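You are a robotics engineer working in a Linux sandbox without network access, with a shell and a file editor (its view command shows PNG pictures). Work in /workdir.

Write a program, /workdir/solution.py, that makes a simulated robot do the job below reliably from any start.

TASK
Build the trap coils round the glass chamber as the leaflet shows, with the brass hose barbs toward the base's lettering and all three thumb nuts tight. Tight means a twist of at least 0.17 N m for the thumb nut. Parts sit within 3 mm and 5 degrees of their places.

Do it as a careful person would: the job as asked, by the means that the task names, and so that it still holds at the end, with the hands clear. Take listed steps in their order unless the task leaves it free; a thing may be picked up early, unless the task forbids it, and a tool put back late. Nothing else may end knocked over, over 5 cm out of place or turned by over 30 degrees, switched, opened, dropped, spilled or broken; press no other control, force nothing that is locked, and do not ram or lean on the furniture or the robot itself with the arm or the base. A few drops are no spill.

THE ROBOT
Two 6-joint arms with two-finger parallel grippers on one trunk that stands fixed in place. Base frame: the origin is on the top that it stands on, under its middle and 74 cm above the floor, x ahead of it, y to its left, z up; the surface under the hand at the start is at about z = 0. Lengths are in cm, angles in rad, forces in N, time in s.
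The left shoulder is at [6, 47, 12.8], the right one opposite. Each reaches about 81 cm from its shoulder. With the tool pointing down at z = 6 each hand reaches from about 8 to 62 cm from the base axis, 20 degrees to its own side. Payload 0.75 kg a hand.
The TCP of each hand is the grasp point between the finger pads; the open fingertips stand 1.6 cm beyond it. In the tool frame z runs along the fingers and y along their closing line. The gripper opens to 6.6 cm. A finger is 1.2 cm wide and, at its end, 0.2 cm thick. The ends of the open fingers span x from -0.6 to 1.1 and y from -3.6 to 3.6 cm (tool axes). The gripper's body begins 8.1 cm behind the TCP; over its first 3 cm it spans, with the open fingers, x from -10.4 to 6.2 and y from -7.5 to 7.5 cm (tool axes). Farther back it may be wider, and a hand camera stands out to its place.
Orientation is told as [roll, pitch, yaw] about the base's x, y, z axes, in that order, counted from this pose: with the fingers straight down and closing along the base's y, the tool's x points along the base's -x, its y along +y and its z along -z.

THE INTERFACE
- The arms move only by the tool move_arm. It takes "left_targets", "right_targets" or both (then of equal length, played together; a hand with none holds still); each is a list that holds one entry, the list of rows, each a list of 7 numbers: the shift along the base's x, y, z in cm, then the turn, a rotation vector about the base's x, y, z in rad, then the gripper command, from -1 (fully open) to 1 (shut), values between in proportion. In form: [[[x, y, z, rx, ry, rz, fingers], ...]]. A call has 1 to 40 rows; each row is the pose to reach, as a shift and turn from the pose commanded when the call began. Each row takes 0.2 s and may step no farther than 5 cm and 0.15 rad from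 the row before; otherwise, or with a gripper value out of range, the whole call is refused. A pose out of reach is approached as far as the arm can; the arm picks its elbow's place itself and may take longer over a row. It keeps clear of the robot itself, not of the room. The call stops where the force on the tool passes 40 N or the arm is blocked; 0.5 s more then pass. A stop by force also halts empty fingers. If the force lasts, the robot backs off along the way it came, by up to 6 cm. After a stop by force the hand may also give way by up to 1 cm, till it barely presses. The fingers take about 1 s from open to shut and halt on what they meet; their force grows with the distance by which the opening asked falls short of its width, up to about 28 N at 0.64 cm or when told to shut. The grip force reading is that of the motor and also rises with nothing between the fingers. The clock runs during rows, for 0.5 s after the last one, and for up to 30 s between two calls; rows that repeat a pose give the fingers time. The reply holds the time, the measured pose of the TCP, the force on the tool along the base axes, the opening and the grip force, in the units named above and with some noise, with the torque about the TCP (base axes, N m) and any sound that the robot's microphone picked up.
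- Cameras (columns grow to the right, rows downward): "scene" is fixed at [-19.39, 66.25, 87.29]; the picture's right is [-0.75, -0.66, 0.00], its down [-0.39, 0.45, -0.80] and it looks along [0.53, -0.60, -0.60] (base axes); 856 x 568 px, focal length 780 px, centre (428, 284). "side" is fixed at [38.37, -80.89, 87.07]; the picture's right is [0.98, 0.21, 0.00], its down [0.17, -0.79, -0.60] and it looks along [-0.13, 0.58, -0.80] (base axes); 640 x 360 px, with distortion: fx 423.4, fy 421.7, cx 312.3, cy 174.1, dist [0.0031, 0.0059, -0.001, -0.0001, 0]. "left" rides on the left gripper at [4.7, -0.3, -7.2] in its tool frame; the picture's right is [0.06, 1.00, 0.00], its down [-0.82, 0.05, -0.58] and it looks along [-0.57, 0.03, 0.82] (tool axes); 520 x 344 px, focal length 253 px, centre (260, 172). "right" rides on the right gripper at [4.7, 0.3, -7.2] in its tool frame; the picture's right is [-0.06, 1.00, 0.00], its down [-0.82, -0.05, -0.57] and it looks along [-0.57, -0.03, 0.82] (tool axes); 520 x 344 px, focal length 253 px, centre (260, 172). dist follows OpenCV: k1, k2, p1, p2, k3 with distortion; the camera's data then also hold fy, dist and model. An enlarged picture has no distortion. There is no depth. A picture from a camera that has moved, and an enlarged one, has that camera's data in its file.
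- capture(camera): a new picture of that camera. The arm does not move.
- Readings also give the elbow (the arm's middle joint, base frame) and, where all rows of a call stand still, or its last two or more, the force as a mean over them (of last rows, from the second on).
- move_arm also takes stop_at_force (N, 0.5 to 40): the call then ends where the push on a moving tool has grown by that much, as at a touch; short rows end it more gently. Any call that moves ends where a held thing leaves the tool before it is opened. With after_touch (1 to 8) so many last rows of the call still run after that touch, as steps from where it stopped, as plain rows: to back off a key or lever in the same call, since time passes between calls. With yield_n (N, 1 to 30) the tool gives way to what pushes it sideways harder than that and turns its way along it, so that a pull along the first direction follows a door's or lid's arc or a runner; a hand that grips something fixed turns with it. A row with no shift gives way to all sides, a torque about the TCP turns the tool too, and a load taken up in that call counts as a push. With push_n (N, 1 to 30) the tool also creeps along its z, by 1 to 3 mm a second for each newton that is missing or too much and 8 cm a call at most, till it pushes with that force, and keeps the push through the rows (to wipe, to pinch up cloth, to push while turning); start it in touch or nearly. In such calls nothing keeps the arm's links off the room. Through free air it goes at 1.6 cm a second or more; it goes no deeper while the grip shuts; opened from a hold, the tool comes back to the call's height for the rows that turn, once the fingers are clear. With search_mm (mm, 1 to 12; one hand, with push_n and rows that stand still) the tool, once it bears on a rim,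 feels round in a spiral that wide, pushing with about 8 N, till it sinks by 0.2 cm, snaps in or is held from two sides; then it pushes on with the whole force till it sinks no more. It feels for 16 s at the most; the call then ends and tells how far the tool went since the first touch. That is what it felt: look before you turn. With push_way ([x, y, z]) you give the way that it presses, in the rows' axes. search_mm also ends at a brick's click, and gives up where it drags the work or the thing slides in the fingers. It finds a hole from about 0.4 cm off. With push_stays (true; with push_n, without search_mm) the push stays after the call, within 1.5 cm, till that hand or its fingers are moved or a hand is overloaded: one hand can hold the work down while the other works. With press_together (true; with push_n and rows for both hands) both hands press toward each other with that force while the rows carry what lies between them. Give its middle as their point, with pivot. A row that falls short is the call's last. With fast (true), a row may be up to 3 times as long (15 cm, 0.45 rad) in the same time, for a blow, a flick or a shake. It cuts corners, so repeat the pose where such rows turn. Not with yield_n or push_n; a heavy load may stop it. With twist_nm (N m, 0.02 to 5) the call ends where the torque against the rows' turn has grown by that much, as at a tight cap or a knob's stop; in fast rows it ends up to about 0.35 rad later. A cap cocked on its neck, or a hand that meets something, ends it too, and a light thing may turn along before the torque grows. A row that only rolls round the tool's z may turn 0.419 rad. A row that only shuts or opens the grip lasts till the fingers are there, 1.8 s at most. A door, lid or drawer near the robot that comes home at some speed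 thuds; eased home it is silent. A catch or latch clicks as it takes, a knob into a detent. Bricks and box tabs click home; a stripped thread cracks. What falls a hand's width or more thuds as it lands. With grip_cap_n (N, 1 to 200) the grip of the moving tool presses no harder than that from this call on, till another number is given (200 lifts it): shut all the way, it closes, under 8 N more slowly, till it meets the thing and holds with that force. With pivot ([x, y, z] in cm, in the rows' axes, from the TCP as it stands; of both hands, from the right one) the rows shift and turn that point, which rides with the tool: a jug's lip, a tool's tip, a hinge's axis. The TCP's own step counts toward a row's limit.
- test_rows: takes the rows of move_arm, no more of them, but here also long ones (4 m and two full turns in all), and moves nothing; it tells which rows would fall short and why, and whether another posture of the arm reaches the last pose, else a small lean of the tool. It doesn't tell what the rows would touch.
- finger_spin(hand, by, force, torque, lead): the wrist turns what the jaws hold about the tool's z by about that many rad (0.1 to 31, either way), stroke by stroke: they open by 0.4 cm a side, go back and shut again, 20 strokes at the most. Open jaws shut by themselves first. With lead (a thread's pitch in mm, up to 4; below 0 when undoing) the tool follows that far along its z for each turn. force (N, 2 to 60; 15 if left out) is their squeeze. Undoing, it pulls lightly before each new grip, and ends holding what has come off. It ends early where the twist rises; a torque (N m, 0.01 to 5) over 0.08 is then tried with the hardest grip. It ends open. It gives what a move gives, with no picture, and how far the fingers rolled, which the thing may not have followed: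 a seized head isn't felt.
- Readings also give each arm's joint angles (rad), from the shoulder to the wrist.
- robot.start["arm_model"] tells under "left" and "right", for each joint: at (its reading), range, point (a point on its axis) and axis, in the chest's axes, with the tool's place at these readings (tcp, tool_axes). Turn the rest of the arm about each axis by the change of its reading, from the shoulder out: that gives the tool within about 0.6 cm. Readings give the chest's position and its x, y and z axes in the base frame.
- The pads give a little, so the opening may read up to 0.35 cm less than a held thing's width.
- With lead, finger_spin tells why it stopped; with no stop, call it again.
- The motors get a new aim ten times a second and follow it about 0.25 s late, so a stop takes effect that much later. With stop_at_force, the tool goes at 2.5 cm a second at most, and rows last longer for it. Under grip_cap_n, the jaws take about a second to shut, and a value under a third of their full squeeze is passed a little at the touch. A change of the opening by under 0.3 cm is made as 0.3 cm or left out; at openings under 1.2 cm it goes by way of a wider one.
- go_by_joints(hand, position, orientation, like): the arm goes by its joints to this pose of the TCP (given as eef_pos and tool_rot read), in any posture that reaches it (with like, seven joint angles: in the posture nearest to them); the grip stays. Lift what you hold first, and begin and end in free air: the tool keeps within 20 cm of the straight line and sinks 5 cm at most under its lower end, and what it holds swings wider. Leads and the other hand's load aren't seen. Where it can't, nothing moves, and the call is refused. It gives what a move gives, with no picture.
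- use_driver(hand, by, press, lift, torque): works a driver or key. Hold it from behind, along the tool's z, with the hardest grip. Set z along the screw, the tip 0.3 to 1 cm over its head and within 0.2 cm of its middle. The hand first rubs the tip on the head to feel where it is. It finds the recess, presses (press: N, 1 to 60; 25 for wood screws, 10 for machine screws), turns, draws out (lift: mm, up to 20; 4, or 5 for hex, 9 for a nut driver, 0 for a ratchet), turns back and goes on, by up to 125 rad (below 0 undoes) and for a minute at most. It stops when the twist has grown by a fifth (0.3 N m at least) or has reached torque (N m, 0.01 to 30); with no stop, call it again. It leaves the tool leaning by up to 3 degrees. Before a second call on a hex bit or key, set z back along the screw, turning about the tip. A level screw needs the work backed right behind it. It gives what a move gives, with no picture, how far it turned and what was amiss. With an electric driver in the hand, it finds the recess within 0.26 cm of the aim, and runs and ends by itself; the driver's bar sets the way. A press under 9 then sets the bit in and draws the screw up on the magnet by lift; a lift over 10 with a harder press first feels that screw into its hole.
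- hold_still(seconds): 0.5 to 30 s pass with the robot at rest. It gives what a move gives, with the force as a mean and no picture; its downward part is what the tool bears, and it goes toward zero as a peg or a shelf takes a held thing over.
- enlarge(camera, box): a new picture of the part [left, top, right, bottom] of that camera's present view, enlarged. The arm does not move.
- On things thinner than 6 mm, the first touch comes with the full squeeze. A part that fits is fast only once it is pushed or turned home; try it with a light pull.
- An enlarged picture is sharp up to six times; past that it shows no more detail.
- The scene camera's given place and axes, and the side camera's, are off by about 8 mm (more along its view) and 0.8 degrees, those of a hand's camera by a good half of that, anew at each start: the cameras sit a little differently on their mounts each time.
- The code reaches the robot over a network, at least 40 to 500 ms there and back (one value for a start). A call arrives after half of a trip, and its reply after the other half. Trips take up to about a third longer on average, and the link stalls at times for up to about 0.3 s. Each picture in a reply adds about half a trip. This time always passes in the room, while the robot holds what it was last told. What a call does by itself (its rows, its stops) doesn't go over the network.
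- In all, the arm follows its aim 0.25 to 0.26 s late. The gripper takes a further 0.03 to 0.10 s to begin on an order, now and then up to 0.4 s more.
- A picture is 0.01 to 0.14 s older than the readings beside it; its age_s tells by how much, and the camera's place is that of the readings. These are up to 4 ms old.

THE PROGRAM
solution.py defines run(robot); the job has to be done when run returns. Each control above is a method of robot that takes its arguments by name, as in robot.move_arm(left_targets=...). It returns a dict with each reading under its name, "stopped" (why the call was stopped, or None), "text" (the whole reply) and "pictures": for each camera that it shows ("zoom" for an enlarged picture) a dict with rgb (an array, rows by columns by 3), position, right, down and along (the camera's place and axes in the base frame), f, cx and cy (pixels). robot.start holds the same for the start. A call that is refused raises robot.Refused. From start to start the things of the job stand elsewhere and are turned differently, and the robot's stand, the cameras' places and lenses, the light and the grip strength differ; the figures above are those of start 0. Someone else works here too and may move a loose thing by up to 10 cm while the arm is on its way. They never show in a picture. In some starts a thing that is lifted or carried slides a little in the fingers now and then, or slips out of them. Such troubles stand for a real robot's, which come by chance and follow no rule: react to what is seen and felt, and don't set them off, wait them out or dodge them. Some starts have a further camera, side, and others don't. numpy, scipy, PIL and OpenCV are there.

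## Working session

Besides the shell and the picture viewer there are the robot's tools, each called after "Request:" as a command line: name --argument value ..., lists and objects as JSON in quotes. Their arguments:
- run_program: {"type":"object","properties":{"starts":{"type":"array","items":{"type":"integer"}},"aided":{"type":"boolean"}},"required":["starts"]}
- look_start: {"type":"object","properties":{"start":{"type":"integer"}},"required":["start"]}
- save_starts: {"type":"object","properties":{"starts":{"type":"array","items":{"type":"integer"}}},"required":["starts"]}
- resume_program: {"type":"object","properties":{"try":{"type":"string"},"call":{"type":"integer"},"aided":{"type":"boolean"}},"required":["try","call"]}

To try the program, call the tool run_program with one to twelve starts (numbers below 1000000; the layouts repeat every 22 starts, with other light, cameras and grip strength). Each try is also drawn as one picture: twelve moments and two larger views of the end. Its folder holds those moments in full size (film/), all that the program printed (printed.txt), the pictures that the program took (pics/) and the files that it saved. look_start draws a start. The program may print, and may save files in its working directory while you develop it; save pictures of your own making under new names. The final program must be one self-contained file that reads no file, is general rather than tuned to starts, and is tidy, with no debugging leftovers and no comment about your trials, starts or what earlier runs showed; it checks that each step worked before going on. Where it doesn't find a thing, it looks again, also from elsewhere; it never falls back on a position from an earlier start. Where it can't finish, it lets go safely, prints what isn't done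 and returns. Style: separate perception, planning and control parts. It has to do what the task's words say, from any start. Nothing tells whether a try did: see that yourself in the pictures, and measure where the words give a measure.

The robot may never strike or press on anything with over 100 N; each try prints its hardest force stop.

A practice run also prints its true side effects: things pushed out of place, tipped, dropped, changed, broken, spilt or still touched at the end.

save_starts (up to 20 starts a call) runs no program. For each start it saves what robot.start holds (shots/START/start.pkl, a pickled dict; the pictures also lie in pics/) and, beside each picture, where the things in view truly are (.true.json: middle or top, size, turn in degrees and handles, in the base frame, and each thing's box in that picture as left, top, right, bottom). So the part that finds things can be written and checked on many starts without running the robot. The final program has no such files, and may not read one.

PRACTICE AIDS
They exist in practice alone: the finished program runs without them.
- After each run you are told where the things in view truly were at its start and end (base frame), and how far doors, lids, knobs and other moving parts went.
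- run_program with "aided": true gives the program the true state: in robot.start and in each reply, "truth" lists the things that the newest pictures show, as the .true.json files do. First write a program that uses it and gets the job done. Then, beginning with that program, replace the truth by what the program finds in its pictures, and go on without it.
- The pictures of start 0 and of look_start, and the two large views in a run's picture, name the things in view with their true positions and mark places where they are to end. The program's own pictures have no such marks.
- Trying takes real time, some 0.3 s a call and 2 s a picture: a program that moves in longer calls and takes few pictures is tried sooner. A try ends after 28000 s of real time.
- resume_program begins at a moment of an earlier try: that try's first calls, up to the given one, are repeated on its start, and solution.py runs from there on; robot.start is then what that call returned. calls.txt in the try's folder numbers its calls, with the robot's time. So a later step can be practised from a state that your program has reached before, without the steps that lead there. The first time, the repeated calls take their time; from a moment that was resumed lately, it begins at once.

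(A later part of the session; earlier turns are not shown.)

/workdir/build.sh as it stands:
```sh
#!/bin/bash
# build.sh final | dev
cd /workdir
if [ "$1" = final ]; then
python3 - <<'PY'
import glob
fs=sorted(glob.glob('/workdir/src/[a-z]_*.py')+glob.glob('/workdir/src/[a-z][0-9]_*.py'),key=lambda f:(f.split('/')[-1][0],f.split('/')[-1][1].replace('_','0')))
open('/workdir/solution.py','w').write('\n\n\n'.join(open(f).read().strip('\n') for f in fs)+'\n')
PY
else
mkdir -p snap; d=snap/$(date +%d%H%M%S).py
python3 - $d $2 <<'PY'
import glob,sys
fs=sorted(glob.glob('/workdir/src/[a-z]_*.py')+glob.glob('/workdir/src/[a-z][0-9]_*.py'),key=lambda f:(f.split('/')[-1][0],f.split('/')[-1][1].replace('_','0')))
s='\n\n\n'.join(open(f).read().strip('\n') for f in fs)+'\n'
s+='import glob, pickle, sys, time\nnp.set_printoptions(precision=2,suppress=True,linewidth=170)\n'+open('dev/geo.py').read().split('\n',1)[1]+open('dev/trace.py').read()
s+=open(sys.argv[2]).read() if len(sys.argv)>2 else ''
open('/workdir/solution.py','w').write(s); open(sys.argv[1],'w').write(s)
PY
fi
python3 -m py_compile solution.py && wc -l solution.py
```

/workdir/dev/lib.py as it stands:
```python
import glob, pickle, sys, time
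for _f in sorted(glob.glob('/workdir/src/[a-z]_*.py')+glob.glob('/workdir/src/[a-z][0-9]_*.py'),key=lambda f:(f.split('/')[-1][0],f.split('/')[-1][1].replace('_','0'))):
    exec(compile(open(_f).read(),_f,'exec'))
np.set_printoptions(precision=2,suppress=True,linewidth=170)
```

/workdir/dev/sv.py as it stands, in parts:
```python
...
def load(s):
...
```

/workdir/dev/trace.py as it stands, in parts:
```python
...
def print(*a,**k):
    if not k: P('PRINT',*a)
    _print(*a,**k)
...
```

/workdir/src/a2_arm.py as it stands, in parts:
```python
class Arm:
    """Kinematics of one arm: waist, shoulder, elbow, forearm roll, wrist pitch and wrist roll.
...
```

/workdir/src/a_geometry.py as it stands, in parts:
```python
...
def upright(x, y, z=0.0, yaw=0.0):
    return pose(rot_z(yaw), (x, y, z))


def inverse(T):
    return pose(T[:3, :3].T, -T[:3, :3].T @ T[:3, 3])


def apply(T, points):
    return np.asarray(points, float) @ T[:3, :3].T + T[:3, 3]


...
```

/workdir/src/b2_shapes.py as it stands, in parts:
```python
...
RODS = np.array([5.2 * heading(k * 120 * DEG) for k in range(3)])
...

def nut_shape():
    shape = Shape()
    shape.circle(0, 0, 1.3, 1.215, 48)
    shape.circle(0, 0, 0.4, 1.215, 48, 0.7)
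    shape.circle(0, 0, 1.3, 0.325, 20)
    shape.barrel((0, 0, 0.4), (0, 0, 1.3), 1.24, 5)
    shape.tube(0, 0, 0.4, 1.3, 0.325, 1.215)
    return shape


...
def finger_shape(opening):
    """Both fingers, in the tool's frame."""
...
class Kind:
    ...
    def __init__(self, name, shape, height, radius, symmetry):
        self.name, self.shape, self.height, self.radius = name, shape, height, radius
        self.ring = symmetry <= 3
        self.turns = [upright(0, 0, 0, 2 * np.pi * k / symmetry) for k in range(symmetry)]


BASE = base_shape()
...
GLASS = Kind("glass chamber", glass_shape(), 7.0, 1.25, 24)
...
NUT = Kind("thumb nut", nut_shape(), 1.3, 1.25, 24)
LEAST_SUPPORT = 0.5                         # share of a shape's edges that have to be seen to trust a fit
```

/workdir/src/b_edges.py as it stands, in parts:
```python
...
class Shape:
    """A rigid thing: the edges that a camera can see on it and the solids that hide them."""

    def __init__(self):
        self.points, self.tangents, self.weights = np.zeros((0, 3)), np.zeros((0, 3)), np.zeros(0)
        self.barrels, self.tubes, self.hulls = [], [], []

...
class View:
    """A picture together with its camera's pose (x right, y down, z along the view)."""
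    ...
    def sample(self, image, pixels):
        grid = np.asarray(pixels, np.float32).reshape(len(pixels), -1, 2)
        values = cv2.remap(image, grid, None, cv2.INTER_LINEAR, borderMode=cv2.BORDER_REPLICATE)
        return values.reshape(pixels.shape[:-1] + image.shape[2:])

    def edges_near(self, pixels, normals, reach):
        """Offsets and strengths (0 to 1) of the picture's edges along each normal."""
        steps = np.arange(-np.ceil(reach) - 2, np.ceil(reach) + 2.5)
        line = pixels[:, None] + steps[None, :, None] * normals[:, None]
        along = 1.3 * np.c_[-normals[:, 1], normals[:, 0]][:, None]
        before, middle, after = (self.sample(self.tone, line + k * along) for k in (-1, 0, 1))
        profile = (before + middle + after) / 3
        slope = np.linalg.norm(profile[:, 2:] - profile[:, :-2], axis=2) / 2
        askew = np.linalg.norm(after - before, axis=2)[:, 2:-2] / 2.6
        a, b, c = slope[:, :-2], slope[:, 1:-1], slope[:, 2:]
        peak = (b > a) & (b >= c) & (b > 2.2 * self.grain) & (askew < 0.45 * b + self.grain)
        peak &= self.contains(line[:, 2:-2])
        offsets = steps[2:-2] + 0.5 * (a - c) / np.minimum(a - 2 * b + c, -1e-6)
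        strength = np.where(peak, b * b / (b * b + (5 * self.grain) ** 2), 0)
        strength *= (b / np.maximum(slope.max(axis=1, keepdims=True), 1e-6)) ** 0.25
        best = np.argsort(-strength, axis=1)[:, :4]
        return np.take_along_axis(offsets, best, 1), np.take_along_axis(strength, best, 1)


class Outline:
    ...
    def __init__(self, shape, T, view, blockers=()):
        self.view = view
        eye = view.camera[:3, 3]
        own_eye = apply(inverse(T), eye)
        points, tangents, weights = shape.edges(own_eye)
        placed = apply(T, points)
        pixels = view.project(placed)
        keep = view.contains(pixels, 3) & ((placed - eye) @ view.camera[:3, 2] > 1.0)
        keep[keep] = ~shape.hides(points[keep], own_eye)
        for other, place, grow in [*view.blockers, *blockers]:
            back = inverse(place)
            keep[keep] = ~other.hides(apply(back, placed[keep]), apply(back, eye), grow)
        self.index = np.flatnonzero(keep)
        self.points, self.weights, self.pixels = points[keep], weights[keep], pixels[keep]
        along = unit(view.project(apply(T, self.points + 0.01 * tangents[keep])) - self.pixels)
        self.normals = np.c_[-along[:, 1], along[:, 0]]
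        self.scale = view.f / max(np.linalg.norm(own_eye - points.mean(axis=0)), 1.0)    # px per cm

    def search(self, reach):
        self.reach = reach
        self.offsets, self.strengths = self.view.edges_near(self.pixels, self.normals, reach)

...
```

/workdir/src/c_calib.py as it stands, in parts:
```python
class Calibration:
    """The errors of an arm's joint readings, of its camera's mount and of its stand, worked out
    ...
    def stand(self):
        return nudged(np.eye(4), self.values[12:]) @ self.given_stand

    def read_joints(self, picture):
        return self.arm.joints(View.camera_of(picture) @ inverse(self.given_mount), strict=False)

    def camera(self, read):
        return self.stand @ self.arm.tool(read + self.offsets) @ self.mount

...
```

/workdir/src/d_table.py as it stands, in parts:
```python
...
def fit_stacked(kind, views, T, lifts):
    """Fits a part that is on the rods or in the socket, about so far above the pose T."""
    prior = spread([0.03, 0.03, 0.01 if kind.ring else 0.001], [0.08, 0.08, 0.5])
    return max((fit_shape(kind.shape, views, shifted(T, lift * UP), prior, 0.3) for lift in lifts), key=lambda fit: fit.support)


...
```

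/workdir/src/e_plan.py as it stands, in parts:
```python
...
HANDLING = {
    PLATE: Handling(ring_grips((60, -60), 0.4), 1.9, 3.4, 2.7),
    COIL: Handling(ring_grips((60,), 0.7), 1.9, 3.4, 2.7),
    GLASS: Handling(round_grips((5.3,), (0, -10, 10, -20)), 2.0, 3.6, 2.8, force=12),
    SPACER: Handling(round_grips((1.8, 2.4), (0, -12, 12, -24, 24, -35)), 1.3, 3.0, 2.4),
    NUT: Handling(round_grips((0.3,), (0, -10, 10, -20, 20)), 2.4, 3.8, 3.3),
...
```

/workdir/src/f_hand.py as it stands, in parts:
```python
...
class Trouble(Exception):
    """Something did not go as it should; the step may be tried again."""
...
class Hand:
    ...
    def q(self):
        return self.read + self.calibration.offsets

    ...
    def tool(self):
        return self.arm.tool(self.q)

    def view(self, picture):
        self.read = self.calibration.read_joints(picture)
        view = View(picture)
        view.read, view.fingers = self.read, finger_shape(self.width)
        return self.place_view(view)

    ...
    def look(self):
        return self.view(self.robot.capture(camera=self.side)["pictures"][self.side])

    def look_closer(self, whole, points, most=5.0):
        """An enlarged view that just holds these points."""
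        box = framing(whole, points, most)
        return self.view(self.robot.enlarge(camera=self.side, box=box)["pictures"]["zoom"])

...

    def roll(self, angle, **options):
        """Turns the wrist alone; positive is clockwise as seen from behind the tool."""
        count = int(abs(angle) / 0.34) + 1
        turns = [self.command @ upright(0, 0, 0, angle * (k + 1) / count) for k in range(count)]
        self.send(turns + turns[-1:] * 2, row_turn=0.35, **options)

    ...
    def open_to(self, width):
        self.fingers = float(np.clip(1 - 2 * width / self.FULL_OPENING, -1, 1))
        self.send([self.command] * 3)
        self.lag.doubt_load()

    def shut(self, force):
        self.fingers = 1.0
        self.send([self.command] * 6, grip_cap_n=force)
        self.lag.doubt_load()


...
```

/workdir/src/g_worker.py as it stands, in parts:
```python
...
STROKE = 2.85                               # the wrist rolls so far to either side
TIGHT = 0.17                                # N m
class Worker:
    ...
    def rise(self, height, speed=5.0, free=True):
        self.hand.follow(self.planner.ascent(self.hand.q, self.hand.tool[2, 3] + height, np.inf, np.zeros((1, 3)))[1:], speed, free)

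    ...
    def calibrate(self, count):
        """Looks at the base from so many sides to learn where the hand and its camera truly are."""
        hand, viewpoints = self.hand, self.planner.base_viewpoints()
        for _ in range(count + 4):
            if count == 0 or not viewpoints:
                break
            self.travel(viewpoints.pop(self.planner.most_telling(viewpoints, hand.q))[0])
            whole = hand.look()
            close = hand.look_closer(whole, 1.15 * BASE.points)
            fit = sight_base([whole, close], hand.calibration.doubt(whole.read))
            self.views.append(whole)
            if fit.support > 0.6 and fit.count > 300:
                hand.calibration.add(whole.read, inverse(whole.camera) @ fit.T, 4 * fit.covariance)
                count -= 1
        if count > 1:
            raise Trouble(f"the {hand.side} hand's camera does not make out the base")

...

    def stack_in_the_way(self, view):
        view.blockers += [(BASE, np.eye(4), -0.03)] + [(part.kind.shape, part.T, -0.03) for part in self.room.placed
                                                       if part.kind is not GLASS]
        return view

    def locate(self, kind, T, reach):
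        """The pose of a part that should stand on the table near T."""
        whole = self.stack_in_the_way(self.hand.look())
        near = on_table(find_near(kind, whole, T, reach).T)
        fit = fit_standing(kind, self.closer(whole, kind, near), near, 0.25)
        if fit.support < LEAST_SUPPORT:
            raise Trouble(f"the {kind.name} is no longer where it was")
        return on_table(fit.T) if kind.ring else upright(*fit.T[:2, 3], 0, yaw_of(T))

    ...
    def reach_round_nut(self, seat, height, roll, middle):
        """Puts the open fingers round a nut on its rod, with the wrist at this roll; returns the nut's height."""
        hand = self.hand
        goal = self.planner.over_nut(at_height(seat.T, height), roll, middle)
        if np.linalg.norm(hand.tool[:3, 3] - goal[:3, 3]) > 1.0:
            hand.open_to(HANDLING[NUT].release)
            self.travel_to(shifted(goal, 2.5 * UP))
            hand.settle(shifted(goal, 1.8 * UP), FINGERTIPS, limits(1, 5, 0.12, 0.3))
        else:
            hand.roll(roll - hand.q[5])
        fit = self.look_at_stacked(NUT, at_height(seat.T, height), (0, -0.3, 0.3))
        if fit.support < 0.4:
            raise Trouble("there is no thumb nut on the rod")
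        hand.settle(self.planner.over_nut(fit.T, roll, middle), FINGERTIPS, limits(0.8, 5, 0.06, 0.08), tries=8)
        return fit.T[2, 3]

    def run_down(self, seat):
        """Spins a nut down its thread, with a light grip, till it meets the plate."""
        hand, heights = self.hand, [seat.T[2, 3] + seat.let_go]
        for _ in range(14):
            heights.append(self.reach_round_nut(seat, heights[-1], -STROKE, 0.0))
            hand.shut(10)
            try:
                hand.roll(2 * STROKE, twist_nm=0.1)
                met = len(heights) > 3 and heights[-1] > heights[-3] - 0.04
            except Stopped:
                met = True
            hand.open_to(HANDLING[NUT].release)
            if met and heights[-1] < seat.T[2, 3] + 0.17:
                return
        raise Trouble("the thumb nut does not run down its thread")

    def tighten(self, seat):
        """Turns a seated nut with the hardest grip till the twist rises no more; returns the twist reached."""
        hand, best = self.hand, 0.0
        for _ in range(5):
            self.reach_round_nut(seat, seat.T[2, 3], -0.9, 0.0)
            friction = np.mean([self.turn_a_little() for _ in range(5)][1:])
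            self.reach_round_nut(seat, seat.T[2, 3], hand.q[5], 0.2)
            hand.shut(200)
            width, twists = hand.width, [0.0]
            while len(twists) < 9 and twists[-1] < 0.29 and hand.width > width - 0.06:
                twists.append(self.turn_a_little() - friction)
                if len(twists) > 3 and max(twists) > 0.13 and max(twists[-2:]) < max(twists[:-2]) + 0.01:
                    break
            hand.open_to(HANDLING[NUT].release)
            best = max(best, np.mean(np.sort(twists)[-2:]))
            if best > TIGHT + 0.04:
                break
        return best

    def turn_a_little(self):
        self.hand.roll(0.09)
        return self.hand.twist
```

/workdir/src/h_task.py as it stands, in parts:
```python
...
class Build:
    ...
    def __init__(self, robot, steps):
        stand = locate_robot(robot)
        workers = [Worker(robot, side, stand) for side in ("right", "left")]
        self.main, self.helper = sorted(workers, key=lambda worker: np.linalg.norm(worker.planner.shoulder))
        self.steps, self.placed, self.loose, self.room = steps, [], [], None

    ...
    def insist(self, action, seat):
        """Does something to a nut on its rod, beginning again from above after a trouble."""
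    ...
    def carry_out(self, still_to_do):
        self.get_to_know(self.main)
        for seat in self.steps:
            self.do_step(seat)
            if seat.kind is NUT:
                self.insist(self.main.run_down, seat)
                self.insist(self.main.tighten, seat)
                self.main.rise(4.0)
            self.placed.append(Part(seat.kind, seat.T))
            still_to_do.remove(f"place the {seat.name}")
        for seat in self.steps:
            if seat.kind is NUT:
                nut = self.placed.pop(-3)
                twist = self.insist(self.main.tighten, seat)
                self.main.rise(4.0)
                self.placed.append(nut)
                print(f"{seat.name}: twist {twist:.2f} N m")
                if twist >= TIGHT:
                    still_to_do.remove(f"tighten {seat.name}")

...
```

```bash
cd /workdir; grep -n "stacked\|held\|locate" runs/019_start1/out.txt | sed -n '52,100p' | cut -c1-130; ls runs/019_start1/pics | wc -l; ls runs/019_start1/pics | tail -4
```

```text
119:[519]   held 0.68 131 [-0.84 -0.36  0.  ] [-0.01  0.02  0.05] at [ 5.12 -0.12 13.22] tilt 0.8 w 2.38 d52
123:[532]   held 0.72 131 [-0.82 -1.13 -0.  ] [ 0.02 -0.03  0.03] at [ 5.29 -0.01 11.18] tilt 2.0 w 2.38 d53
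125:[538]   stacked 0.70 188 [-0.01  0.01  0.59] z 10.79 tilt 0.3 d54
127:[548]   stacked 0.65 189 [-0.02 -0.01  0.04] z 10.74 tilt 0.8 d55
128:[566]   stacked 0.55 188 [-0.03 -0.03 -0.07] z 10.67 tilt 1.5 d56
129:[585]   stacked 0.63 189 [-0.03  0.02 -0.06] z 10.61 tilt 0.9 d57
130:[601]   stacked 0.52 189 [-0.03 -0.06 -0.14] z 10.47 tilt 1.5 d58
132:[623]   stacked 0.52 188 [-0.03 -0.03 -0.08] z 10.39 tilt 1.0 d59
133:[640]   stacked 0.65 189 [-0.02  0.   -0.01] z 10.38 tilt 0.6 d60
134:[654]   stacked 0.54 189 [-0.02  0.01 -0.14] z 10.24 tilt 2.2 d61
138:[677]   stacked 0.62 189 [-0.    0.05 -0.02] z 10.18 tilt 0.8 d62
139:[690]   stacked 0.66 179 [-0.02 -0.01  0.03] z 10.23 tilt 1.5 d63
142:[711]   locate 0.56 189 [-12.09  -6.05  -0.03] moved [0.   0.05] -0.0 d64
143:[714]   locate 0.58 189 [-12.12  -6.05  -0.05] moved [-0.03 -0.  ] 0.0 d65
144:[723]   held 0.56 131 [ 0.8  -1.37 -0.  ] [ 0.1   0.03 -0.03] at [-11.98  -5.9    4.01] tilt 1.5 w 2.34 d66
146:[728]   held 0.44 130 [ 0.63  1.65 -0.  ] [-0.03  0.    0.02] at [-2.8   4.39 13.19] tilt 2.0 w 2.34 d67
151:[736]   held 0.60 130 [ 2.07  0.88 -0.  ] [-0.02  0.02  0.01] at [-27.96  -0.02   1.94] tilt 2.3 w 2.34 d68
153:[744]   locate 0.55 189 [-28.07  -0.11  -0.03] moved [ 0.01 -0.03] 0.0 d69
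154:[757]   stacked 0.24 168 [ 0.1   0.13 -0.58] z 9.62 tilt 1.3 d70
158:[832]   locate 0.61 189 [-28.06  -0.11  -0.02] moved [-0.01  0.03] 0.0 d71
159:[835]   locate 0.64 189 [-28.08  -0.14  -0.01] moved [-0.02 -0.02] -0.0 d72
160:[846]   held 0.61 130 [ 0.53 -0.75 -0.  ] [ 0.07 -0.    0.02] at [-28.09  -0.03   4.04] tilt 0.9 w 2.34 d73
162:[851]   held 0.53 127 [-1.14  0.29  0.  ] [ 0.01 -0.01 -0.01] at [-2.49  4.38 13.33] tilt 1.3 w 2.34 d74
165:[857]   held 0.53 127 [0.45 0.49 0.  ] [-0.03  0.01  0.07] at [-2.59  4.49 11.07] tilt 1.7 w 2.34 d75
167:[863]   stacked 0.51 188 [0.02 0.04 0.53] z 10.73 tilt 0.6 d76
169:[873]   stacked 0.59 188 [-0.06 -0.01  0.03] z 10.73 tilt 1.2 d77
170:[890]   stacked 0.73 189 [-0.02 -0.01 -0.02] z 10.71 tilt 0.7 d78
171:[905]   stacked 0.63 189 [-0.03 -0.01 -0.12] z 10.60 tilt 0.4 d79
172:[923]   stacked 0.63 188 [-0.02  0.01 -0.09] z 10.50 tilt 0.8 d80
173:[938]   stacked 0.61 189 [-0.01 -0.   -0.1 ] z 10.40 tilt 1.1 d81
174:[958]   stacked 0.51 189 [-0.   -0.02 -0.05] z 10.35 tilt 1.4 d82
175:[977]   stacked 0.65 189 [-0.01 -0.01 -0.06] z 10.28 tilt 2.8 d83
179:[1000]   stacked 0.74 181 [-0.01 -0.03  0.05] z 10.25 tilt 1.4 d84
180:[1013]   stacked 0.64 178 [-0.01 -0.02  0.05] z 10.25 tilt 1.3 d85
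183:[1039]   locate 0.72 188 [ 16.01 -28.18  -0.03] moved [-0.06  0.01] -0.0 d86
184:[1042]   locate 0.67 189 [ 15.99 -28.18  -0.04] moved [-0.02  0.01] 0.0 d87
185:[1052]   held 0.71 131 [-0.32  0.67 -0.  ] [ 0.13 -0.01  0.03] at [ 16.17 -28.22   3.82] tilt 1.0 w 2.34 d88
187:[1063]   held 0.64 131 [-0.84 -1.74 -0.  ] [ 0.02 -0.01  0.01] at [-2.79 -4.44 13.23] tilt 1.8 w 2.34 d89
190:[1072]   held 0.66 131 [ 2.32  1.59 -0.  ] [ 0.02  0.04 -0.07] at [-2.51 -4.45 11.2 ] tilt 2.4 w 2.34 d90
192:[1078]   stacked 0.66 188 [0.01 0.06 0.53] z 10.73 tilt 1.1 d91
194:[1090]   stacked 0.59 189 [-0.04 -0.02  0.1 ] z 10.80 tilt 0.6 d92
195:[1107]   stacked 0.54 189 [ 0.01 -0.01 -0.06] z 10.74 tilt 0.7 d93
196:[1125]   stacked 0.53 189 [ 0.01  0.   -0.1 ] z 10.64 tilt 0.9 d94
197:[1142]   stacked 0.59 189 [-0.02  0.01 -0.08] z 10.56 tilt 0.4 d95
198:[1157]   stacked 0.62 188 [-0.01 -0.01 -0.16] z 10.40 tilt 1.0 d96
199:[1173]   stacked 0.47 188 [-0.03  0.01 -0.06] z 10.34 tilt 1.5 d97
200:[1189]   stacked 0.63 188 [-0.03 -0.03 -0.11] z 10.23 tilt 1.4 d98
203:[1211]   stacked 0.57 189 [-0.01  0.01  0.02] z 10.22 tilt 1.6 d99
204:[1223]   stacked 0.46 179 [0.01 0.01 0.  ] z 10.20 tilt 0.9 d100
532
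815_right.json
815_right.png
816_zoom.json
816_zoom.png
```

```bash
cd /workdir; cat mont.py; cd runs/019_start1; python3 ../../mont.py /tmp/m.png 3 1 d067_held.jpg d069_loc.jpg d058_stk.jpg d100_stk.jpg ../019_start0/d069_stk.jpg ../019_start0/d065_held.jpg; ls d10*
```

```text
import sys, cv2, numpy as np
# usage: mont.py out cols scale files...
out, cols, sc = sys.argv[1], int(sys.argv[2]), float(sys.argv[3])
ims=[]
for f in sys.argv[4:]:
    im=cv2.imread(f); im=cv2.resize(im,None,fx=sc,fy=sc,interpolation=cv2.INTER_AREA if sc<1 else cv2.INTER_CUBIC)
    cv2.putText(im,f.split('/')[-1][:-4],(4,14),0,0.5,(0,0,255),1); ims.append(im)
H=max(i.shape[0] for i in ims); W=max(i.shape[1] for i in ims)
rows=-(-len(ims)//cols); M=np.zeros((rows*H,cols*W,3),np.uint8)
for k,im in enumerate(ims): M[k//cols*H:k//cols*H+im.shape[0],k%cols*W:k%cols*W+im.shape[1]]=im
cv2.imwrite(out,M)
d100_stk.jpg
d101_stk.jpg
d102_stk.jpg
d103_stk.jpg
d104_stk.jpg
d105_stk.jpg
d106_stk.jpg
d107_stk.jpg
d108_stk.jpg
```

View /tmp/m.png

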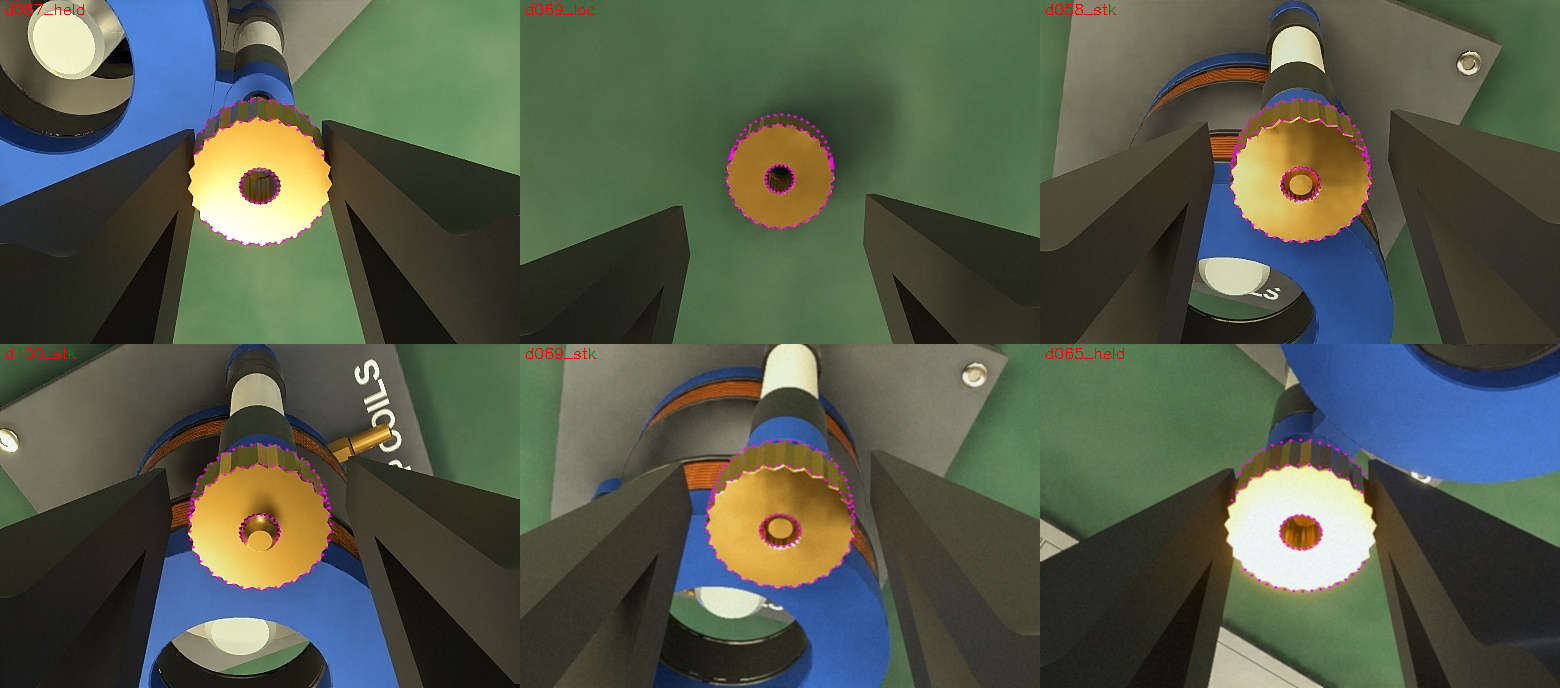

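```bash
cd /workdir; cat runs/019_start1/pics/816_zoom.json | cut -c1-600; echo; cat dev/sv.py | cut -c1-250; python3 - <<'EOF'
import re
s=open('/workdir/src/b_edges.py').read()
s=s.replace('''    def __init__(self):
        self.points, self.tangents, self.weights = np.zeros((0, 3)), np.zeros((0, 3)), np.zeros(0)
''','''    def __init__(self, knurl=0.0):
        self.knurl = knurl                    # the pitch of the teeth along its edges, if it has any
        self.points, self.tangents, self.weights = np.zeros((0, 3)), np.zeros((0, 3)), np.zeros(0)
''')
s=s.replace('''    def edges_near(self, pixels, normals, reach):
        """Offsets and strengths (0 to 1) of the picture's edges along each normal."""''','''    def edges_near(self, pixels, normals, reach, length):
        """Offsets and strengths (0 to 1) of the picture's edges along each normal, evened over a length."""''')
s=s.replace('''        along = 1.3 * np.c_[-normals[:, 1], normals[:, 0]][:, None]
        before, middle, after = (self.sample(self.tone, line + k * along) for k in (-1, 0, 1))
        profile = (before + middle + after) / 3
''','''        along, count = np.c_[-normals[:, 1], normals[:, 0]][:, None], int(length / 1.5) + 1
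        beside = ((np.arange(count) + 0.5) / count - 0.5) * length
        profiles = [self.sample(self.tone, line + k * along) for k in beside]
        profile = np.mean(profiles, axis=0)
''')
s=s.replace("askew = np.linalg.norm(after - before, axis=2)[:, 2:-2] / 2.6","askew = np.linalg.norm(profiles[-1] - profiles[0], axis=2)[:, 2:-2] / np.ptp(beside)")
s=s.replace("        self.view = view\n        eye = view.camera[:3, 3]\n","        self.view, self.knurl = view, shape.knurl\n        eye = view.camera[:3, 3]\n")
s=s.replace("self.view.edges_near(self.pixels, self.normals, reach)","self.view.edges_near(self.pixels, self.normals, reach, max(self.knurl * self.scale, 3.9))")
open('/workdir/src/b_edges.py','w').write(s)
s=open('/workdir/src/b2_shapes.py').read()
s=s.replace("def nut_shape():\n    shape = Shape()","def nut_shape():\n    shape = Shape(knurl=0.32)")
open('/workdir/src/b2_shapes.py','w').write(s)
EOF
cat > /tmp/t.py <<'EOF'
exec(open('/workdir/dev/geo.py').read())
import json,os
def pic(f):
    d=json.load(open(f[:-4]+'.json')); d['rgb']=cv2.imread(f)[...,::-1]; return d
for run,s in(('019_start1',1),('019_start0',0)):
    S=pickle.load(open(f'/workdir/runs/{run}/state.pkl','rb')); st=pickle.load(open(f'/workdir/shots/{s}/start.pkl','rb'))
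    arm=Arm(st,'right'); cal=Calibration(arm,st,S['stand']); cal.values=S['values'][0]
    fs=sorted(glob.glob(f'/workdir/runs/{run}/pics/*_zoom.png'),key=lambda f:int(os.path.basename(f).split('_')[0]))
    res=[]
    for f in fs[-60:]:
        n=int(os.path.basename(f).split('_')[0]); w=os.path.dirname(f)+f'/{n-1:03d}_right.png'
        if not os.path.exists(w): continue
        vs=[]
        for g in(w,f):
            p=pic(g); v=View(p); rd=cal.read_joints(p); v.camera=cal.camera(rd); tool=cal.stand@arm.tool(rd+cal.offsets); v.blockers=[(finger_shape(3.3),tool,.1)]; vs.append(v)
        k=np.linalg.norm(RODS[:,:2]-tool[:2,3],axis=1)
        if k.min()>.6 or tool[2,3]>15: continue
        T=upright(*RODS[k.argmin(),:2],10.5)
        row=[]
        for kn in(0,.32):
            NUT.shape.knurl=kn
            for use in (vs,vs[:1]):
                ft=fit_stacked(NUT,use,T,(0,-.3,.3,.7)); row+=[ft.support,ft.T[2,3]]
        res.append(row); 
        if s==1: print(n,np.array(row),tool[2,3].round(1))
    print(np.array(res).mean(0),np.array(res).min(0))
EOF
python3 /tmp/t.py
```

```text
{"position": [30.27, -27.67, 19.16], "right": [-0.872, 0.4894, -0.0121], "down": [0.4041, 0.7334, 0.5467], "along": [0.2765, 0.4718, -0.8372], "f": 557.3, "cx": 246.0, "cy": 244.1, "age_s": 0.035}

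exec(open('/workdir/dev/geo.py').read())
import json
NAMES={'cooling plate':'plate','magnet coil':'coil','glass trap chamber':'glass','spacer':'spacer','thumb nut':'nut'}
SV={int(f.split('start')[1].split('/')[0]):f for f in sorted(glob.glob('/workdir/runs/*/survey.pkl'))}
def load(s):
    D=pickle.load(open(SV[s],'rb')); cal=Calibration(Arm(D['start'],'right'),D['start'],D['stand']); cal.values=D['values']; vs=[]
    for p,c,r in D['views']:
        v=View(p,c); v.read=r; v.blockers=[(finger_shape(6.6),c@inverse(cal.mount),.1)]; vs.append(v)
    th={}
    for f in glob.glob(f'/workdir/shots/{s}/pics/*.true.json'):
        for t in json.load(open(f))['things']:
            if t['name'] in NAMES: th[tuple(t['centre'])]=t
    tr=[]
    for c,t in th.items():
        k=NAMES[t['name']]; yaw=(t['yaw']+90)*DEG; p=np.array([c[0],c[1],0])-heading(yaw)*{'coil':.975,'plate':.05}.get(k,0)
        T=cal.stand@upright(p[0],p[1],0,yaw); tr.append((k,upright(*T[:2,3],0,yaw_of(T))))
    return D,cal,vs,tr

def align(tr,ps):
    A=np.array([T[:2,3] for k,T in tr]); Bp=np.array([p.T[:2,3] for p in ps]); d=np.linalg.norm(A[:,None]-Bp[None],axis=2); j=d.argmin(1); ok=d.min(1)<3
    a,b=A[ok],Bp[j[ok]]; a0,b0=a-a.mean(0),b-b.mean(0); th=np.arctan2((a0[:,0]*b0[:,1]-a0[:,1]*b0[:,0]).sum(),(a0*b0).sum())
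    M=upright(*(b.mean(0)-rot_z(th)[:2,:2]@a.mean(0)),0,th); return [(k,M@T) for k,T in tr]
K={'plate':PLATE,'coil':COIL,'glass':GLASS,'spacer':SPACER,'nut':NUT}
362 [ 0.7  11.17  0.85 11.13  0.9  11.1   0.92 11.11] 13.0
373 [ 0.64 10.73  0.77 10.71  0.91 10.67  0.93 10.68] 14.4
381 [ 0.59 10.64  0.69 10.63  0.89 10.6   0.85 10.62] 12.6
391 [ 0.64 10.61  0.74 10.56  0.88 10.51  0.87 10.52] 12.5
398 [ 0.58 10.44  0.69 10.45  0.9  10.42  0.89 10.43] 12.5
411 [ 0.52 10.4   0.55 10.4   0.86 10.35  0.82 10.36] 12.3
418 [ 0.61 10.35  0.76 10.31  0.85 10.29  0.88 10.29] 12.3
425 [ 0.53 10.24  0.63 10.2   0.84 10.17  0.83 10.17] 12.3
434 [ 0.62 10.19  0.7  10.16  0.82 10.13  0.82 10.15] 13.9
446 [ 0.61 10.26  0.75 10.15  0.88 10.12  0.87 10.13] 12.1
545 [ 0.45 11.1   0.48 11.06  0.9  10.98  0.89 10.99] 13.0
555 [ 0.59 10.74  0.71 10.71  0.93 10.68  0.94 10.68] 14.5
563 [ 0.72 10.69  0.79 10.67  0.93 10.62  0.91 10.63] 12.6
569 [ 0.63 10.59  0.79 10.57  0.91 10.53  0.91 10.54] 12.6
577 [ 0.6  10.51  0.68 10.45  0.87 10.43  0.84 10.44] 12.4
584 [ 0.62 10.4   0.78 10.37  0.87 10.34  0.88 10.36] 12.5
594 [ 0.51 10.35  0.68 10.31  0.88 10.27  0.82 10.28] 12.3
602 [ 0.65 10.31  0.73 10.23  0.86 10.21  0.85 10.19] 12.2
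611 [ 0.72 10.27  0.79 10.25  0.87 10.21  0.85 10.22] 14.1
622 [ 0.58 10.25  0.76 10.21  0.86 10.17  0.89 10.18] 12.1
659 [ 0.6  11.24  0.79 11.21  0.88 11.17  0.88 11.18] 13.2
670 [ 0.59 10.81  0.76 10.77  0.93 10.72  0.92 10.75] 14.5
679 [ 0.55 10.75  0.67 10.7   0.9  10.65  0.85 10.66] 12.7
687 [ 0.53 10.64  0.68 10.61  0.87 10.54  0.84 10.56] 12.6
695 [ 0.59 10.56  0.65 10.54  0.85 10.49  0.87 10.49] 12.5
703 [ 0.63 10.41  0.78 10.44  0.89 10.36  0.85 10.36] 12.4
711 [ 0.48 10.34  0.56 10.35  0.87 10.3   0.87 10.29] 12.2
719 [ 0.63 10.22  0.7  10.27  0.88 10.25  0.84 10.23] 12.3
729 [ 0.59 10.26  0.58 10.19  0.79 10.17  0.76 10.17] 14.1
740 [ 0.43 10.21  0.53 10.17  0.88 10.13  0.86 10.15] 12.1
750 [ 0.59 10.21  0.67 10.17  0.81 10.13  0.82 10.19] 12.0
759 [ 0.59 10.24  0.74 10.19  0.84 10.16  0.81 10.16] 12.2
771 [ 0.51 10.23  0.54 10.22  0.79 10.16  0.78 10.2 ] 12.2
781 [ 0.36 10.21  0.44 10.21  0.86 10.15  0.83 10.16] 12.1
788 [ 0.54 10.21  0.6  10.18  0.83 10.12  0.77 10.15] 13.8
799 [ 0.4  10.22  0.44 10.19  0.86 10.15  0.88 10.16] 12.1
806 [ 0.52 10.22  0.55 10.21  0.82 10.13  0.78 10.16] 13.9
816 [ 0.38 10.24  0.44 10.2   0.84 10.15  0.82 10.16] 12.1
[ 0.57 10.46  0.67 10.43  0.87 10.39  0.85 10.4 ] [ 0.36 10.19  0.44 10.15  0.79 10.12  0.76 10.13]
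[ 0.63 10.28  0.69 10.27  0.85 10.23  0.82 10.25] [ 0.55 10.15  0.52 10.14  0.76 10.11  0.69 10.12]
```

```bash
cd /workdir; sed -i 's/1\.215/1.208/g' src/b2_shapes.py; awk -F'[][]' '$2>=385 && $2<=545' runs/019_start0/out.txt | cut -c1-170; ls runs/019_start0/pics/*_left.png | tr '\n' ' ' | sed 's#runs/019_start0/pics/##g'
```

```text
[385]   stacked 0.88 154 [-0.   -0.    0.14] z 3.94 tilt 0.1 d32
[390] LOOK_ROUND left
[456]   sight 0.41 515 [1.04 2.68 2.81] [ 1.32 -2.52  0.07] tip [ 1.88 -2.72  0.06]
[460]   sight 0.51 565 [ 0.65 -1.14  2.71] [ 1.12 -3.1  -1.28] tip [ 0.89 -3.25 -1.28]
[464]   sight 0.64 540 [-0.02  3.77  3.71] [ 1.71 -2.81 -1.28] tip [ 2.49 -2.78 -1.31]
[471]   sight 0.62 540 [-0.29 -0.29 -0.44] [-0.21 -0.32 -0.05] tip [-0.27 -0.26 -0.05]
[471] MAP thu0.94[  2. -19.] coo0.89[-18. -12.] thu0.86[ 15. -30.] thu0.85[ 21. -28.] spa0.84[15. 26.] coi0.83[  9. -16.]
[483]   sight 0.67 578 [ 0.09  0.05 -0.26] [-0.25 -0.17  0.03] tip [-0.24 -0.19  0.03]
[491]   sight 0.60 595 [-0.07  0.13  0.08] [-0.02 -0.11  0.09] tip [ 0.01 -0.09  0.09]
[495]   sight 0.65 600 [-0.05  0.17  0.09] [-0.04 -0.07  0.01] tip [-0.   -0.06  0.01]
[499]   sight 0.55 604 [-0.01 -0.08  0.07] [ 0.02 -0.03  0.05] tip [ 0.01 -0.03  0.05]
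[503]   sight 0.57 604 [ 0.02 -0.14 -0.01] [-0.01  0.01  0.03] tip [-0.04  0.01  0.03]
[507]   sight 0.59 577 [0.01 0.01 0.01] [ 0.05 -0.02  0.03] tip [ 0.05 -0.03  0.03]
[511]   sight 0.57 593 [-0.02  0.01  0.02] [ 0.03 -0.06  0.05] tip [ 0.03 -0.05  0.05]
[514]   sight 0.58 597 [ 0.05  0.09 -0.03] [ 0.01 -0.06  0.05] tip [ 0.03 -0.07  0.05]
[518]   sight 0.65 601 [ 0.04  0.02 -0.  ] [ 0.01 -0.06  0.05] tip [ 0.02 -0.07  0.05]
[524]   sight 0.57 604 [-0.06 -0.08  0.02] [-0.02  0.02  0.03] tip [-0.04  0.03  0.03]
[528]   sight 0.57 602 [-0.03 -0.08 -0.07] [-0.05  0.01 -0.03] tip [-0.07  0.02 -0.03]
[528] PRINT spacer 3: the left hand's camera does not make out the base
[528] BACK_OFF left
[535] BACK_OFF right
[541]   stacked 0.27 130 [ 0.06 -0.08 -0.22] z 3.58 tilt 0.6 d33
[541] LOOK_ROUND right
000_left.png 265_left.png 267_left.png 269_left.png 272_left.png 274_left.png 276_left.png 278_left.png 280_left.png 283_left.png 285_left.png 287_left.png 289_left.png 291_left.png 294_left.png 296_left.png 299_left.png 302_left.png 305_left.png 309_left.png 312_left.png 315_left.png 318_left.png 321_left.png 324_left.png 328_left.png 331_left.png 334_left.png 337_left.png 340_left.png 383_left.png 387_left.png 395_left.png 399_left.png 406_left.png 
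```

```bash
cd /workdir; python3 - <<'EOF'
s=open('src/g_worker.py').read()
a=s.index('    def run_down(self, seat):'); 
s=s[:a]+'''    def run_down(self, seat):
        """Spins a nut down its thread till it meets the plate; the last strokes are slow and firmly gripped."""
        hand, heights = self.hand, [seat.T[2, 3] + seat.let_go]
        for _ in range(14):
            heights.append(self.reach_round_nut(seat, heights[-1], -STROKE, 0.0))
            near = heights[-1] < seat.T[2, 3] + 0.2
            hand.shut(200 if near else 10)
            try:
                hand.roll(2 * STROKE, 0.15 if near else 0.34, twist_nm=0.11)
                met = len(heights) > 3 and heights[-1] > heights[-3] - 0.04
            except Stopped:
                met = True
            hand.open_to(HANDLING[NUT].release)
            if met and near:
                return self.rise(4.0)
        raise Trouble("the thumb nut does not run down its thread")

    def tighten(self, seat):
        """Turns a seated nut with the hardest grip till it is well past tight; returns the twist reached."""
        hand, best = self.hand, 0.0
        for _ in range(4):
            self.reach_round_nut(seat, seat.T[2, 3], -1.0, 0.1)
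            friction = np.mean([self.turn_a_little() for _ in range(6)][1:])
            self.reach_round_nut(seat, seat.T[2, 3], hand.q[5], 0.25)
            hand.shut(200)
            twists = [0.0, 0.0]
            for _ in range(13):                     # the fingers' hold comes and goes as they slip over the knurl
                twists = sorted(twists + [self.turn_a_little() - friction])
                if twists[-2] > TIGHT + 0.1 or abs(apply(inverse(hand.tool), seat.T[:3, 3])[0] - 0.25) > 0.35:
                    break
            hand.open_to(HANDLING[NUT].release)
            best = max(best, np.mean(twists[-2:]))
            if best > TIGHT + 0.04:
                break
        self.rise(4.0)
        return best

    def turn_a_little(self):
        self.hand.roll(0.085)
        return self.hand.twist
'''
s=s.replace('''            whole = hand.look()
            close = hand.look_closer(whole, 1.15 * BASE.points)
''','''            whole = hand.look()
            close = hand.look_closer(whole, 1.15 * BASE.points)
            close.blockers = whole.blockers = whole.blockers + self.stacked_blockers()
''')
s=s.replace('''    def stack_in_the_way(self, view):
        view.blockers += [(BASE, np.eye(4), -0.03)] + [(part.kind.shape, part.T, -0.03) for part in self.room.placed
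                                                       if part.kind is not GLASS]
        return view
''','''    def stacked_blockers(self):
        return [(part.kind.shape, part.T, -0.03) for part in (self.room.placed if self.room else []) if part.kind is not GLASS]

    def stack_in_the_way(self, view):
        view.blockers += [(BASE, np.eye(4), -0.03)] + self.stacked_blockers()
        return view
''')
s=s.replace("if fit.support > 0.6 and fit.count > 300:","if fit.support > 0.6 and fit.count > 250:")
s=s.replace("        if fit.support < 0.4:\n","        if fit.support < LEAST_SUPPORT:\n")
open('src/g_worker.py','w').write(s)
s=open('src/f_hand.py').read()
s=s.replace('''    def roll(self, angle, **options):''','''    def roll(self, angle, step=0.34, **options):''').replace("count = int(abs(angle) / 0.34) + 1","count = int(np.ceil(abs(angle) / step)) or 1")
open('src/f_hand.py','w').write(s)
s=open('src/h_task.py').read()
s=s.replace('''                self.insist(self.main.tighten, seat)
                self.main.rise(4.0)
            self.placed''','''            self.placed''').replace('''                self.main.rise(4.0)
                self.placed.append(nut)''','''                self.placed.append(nut)''')
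open('src/h_task.py','w').write(s)
EOF
./build.sh dev
```

```text
2004 solution.py
```

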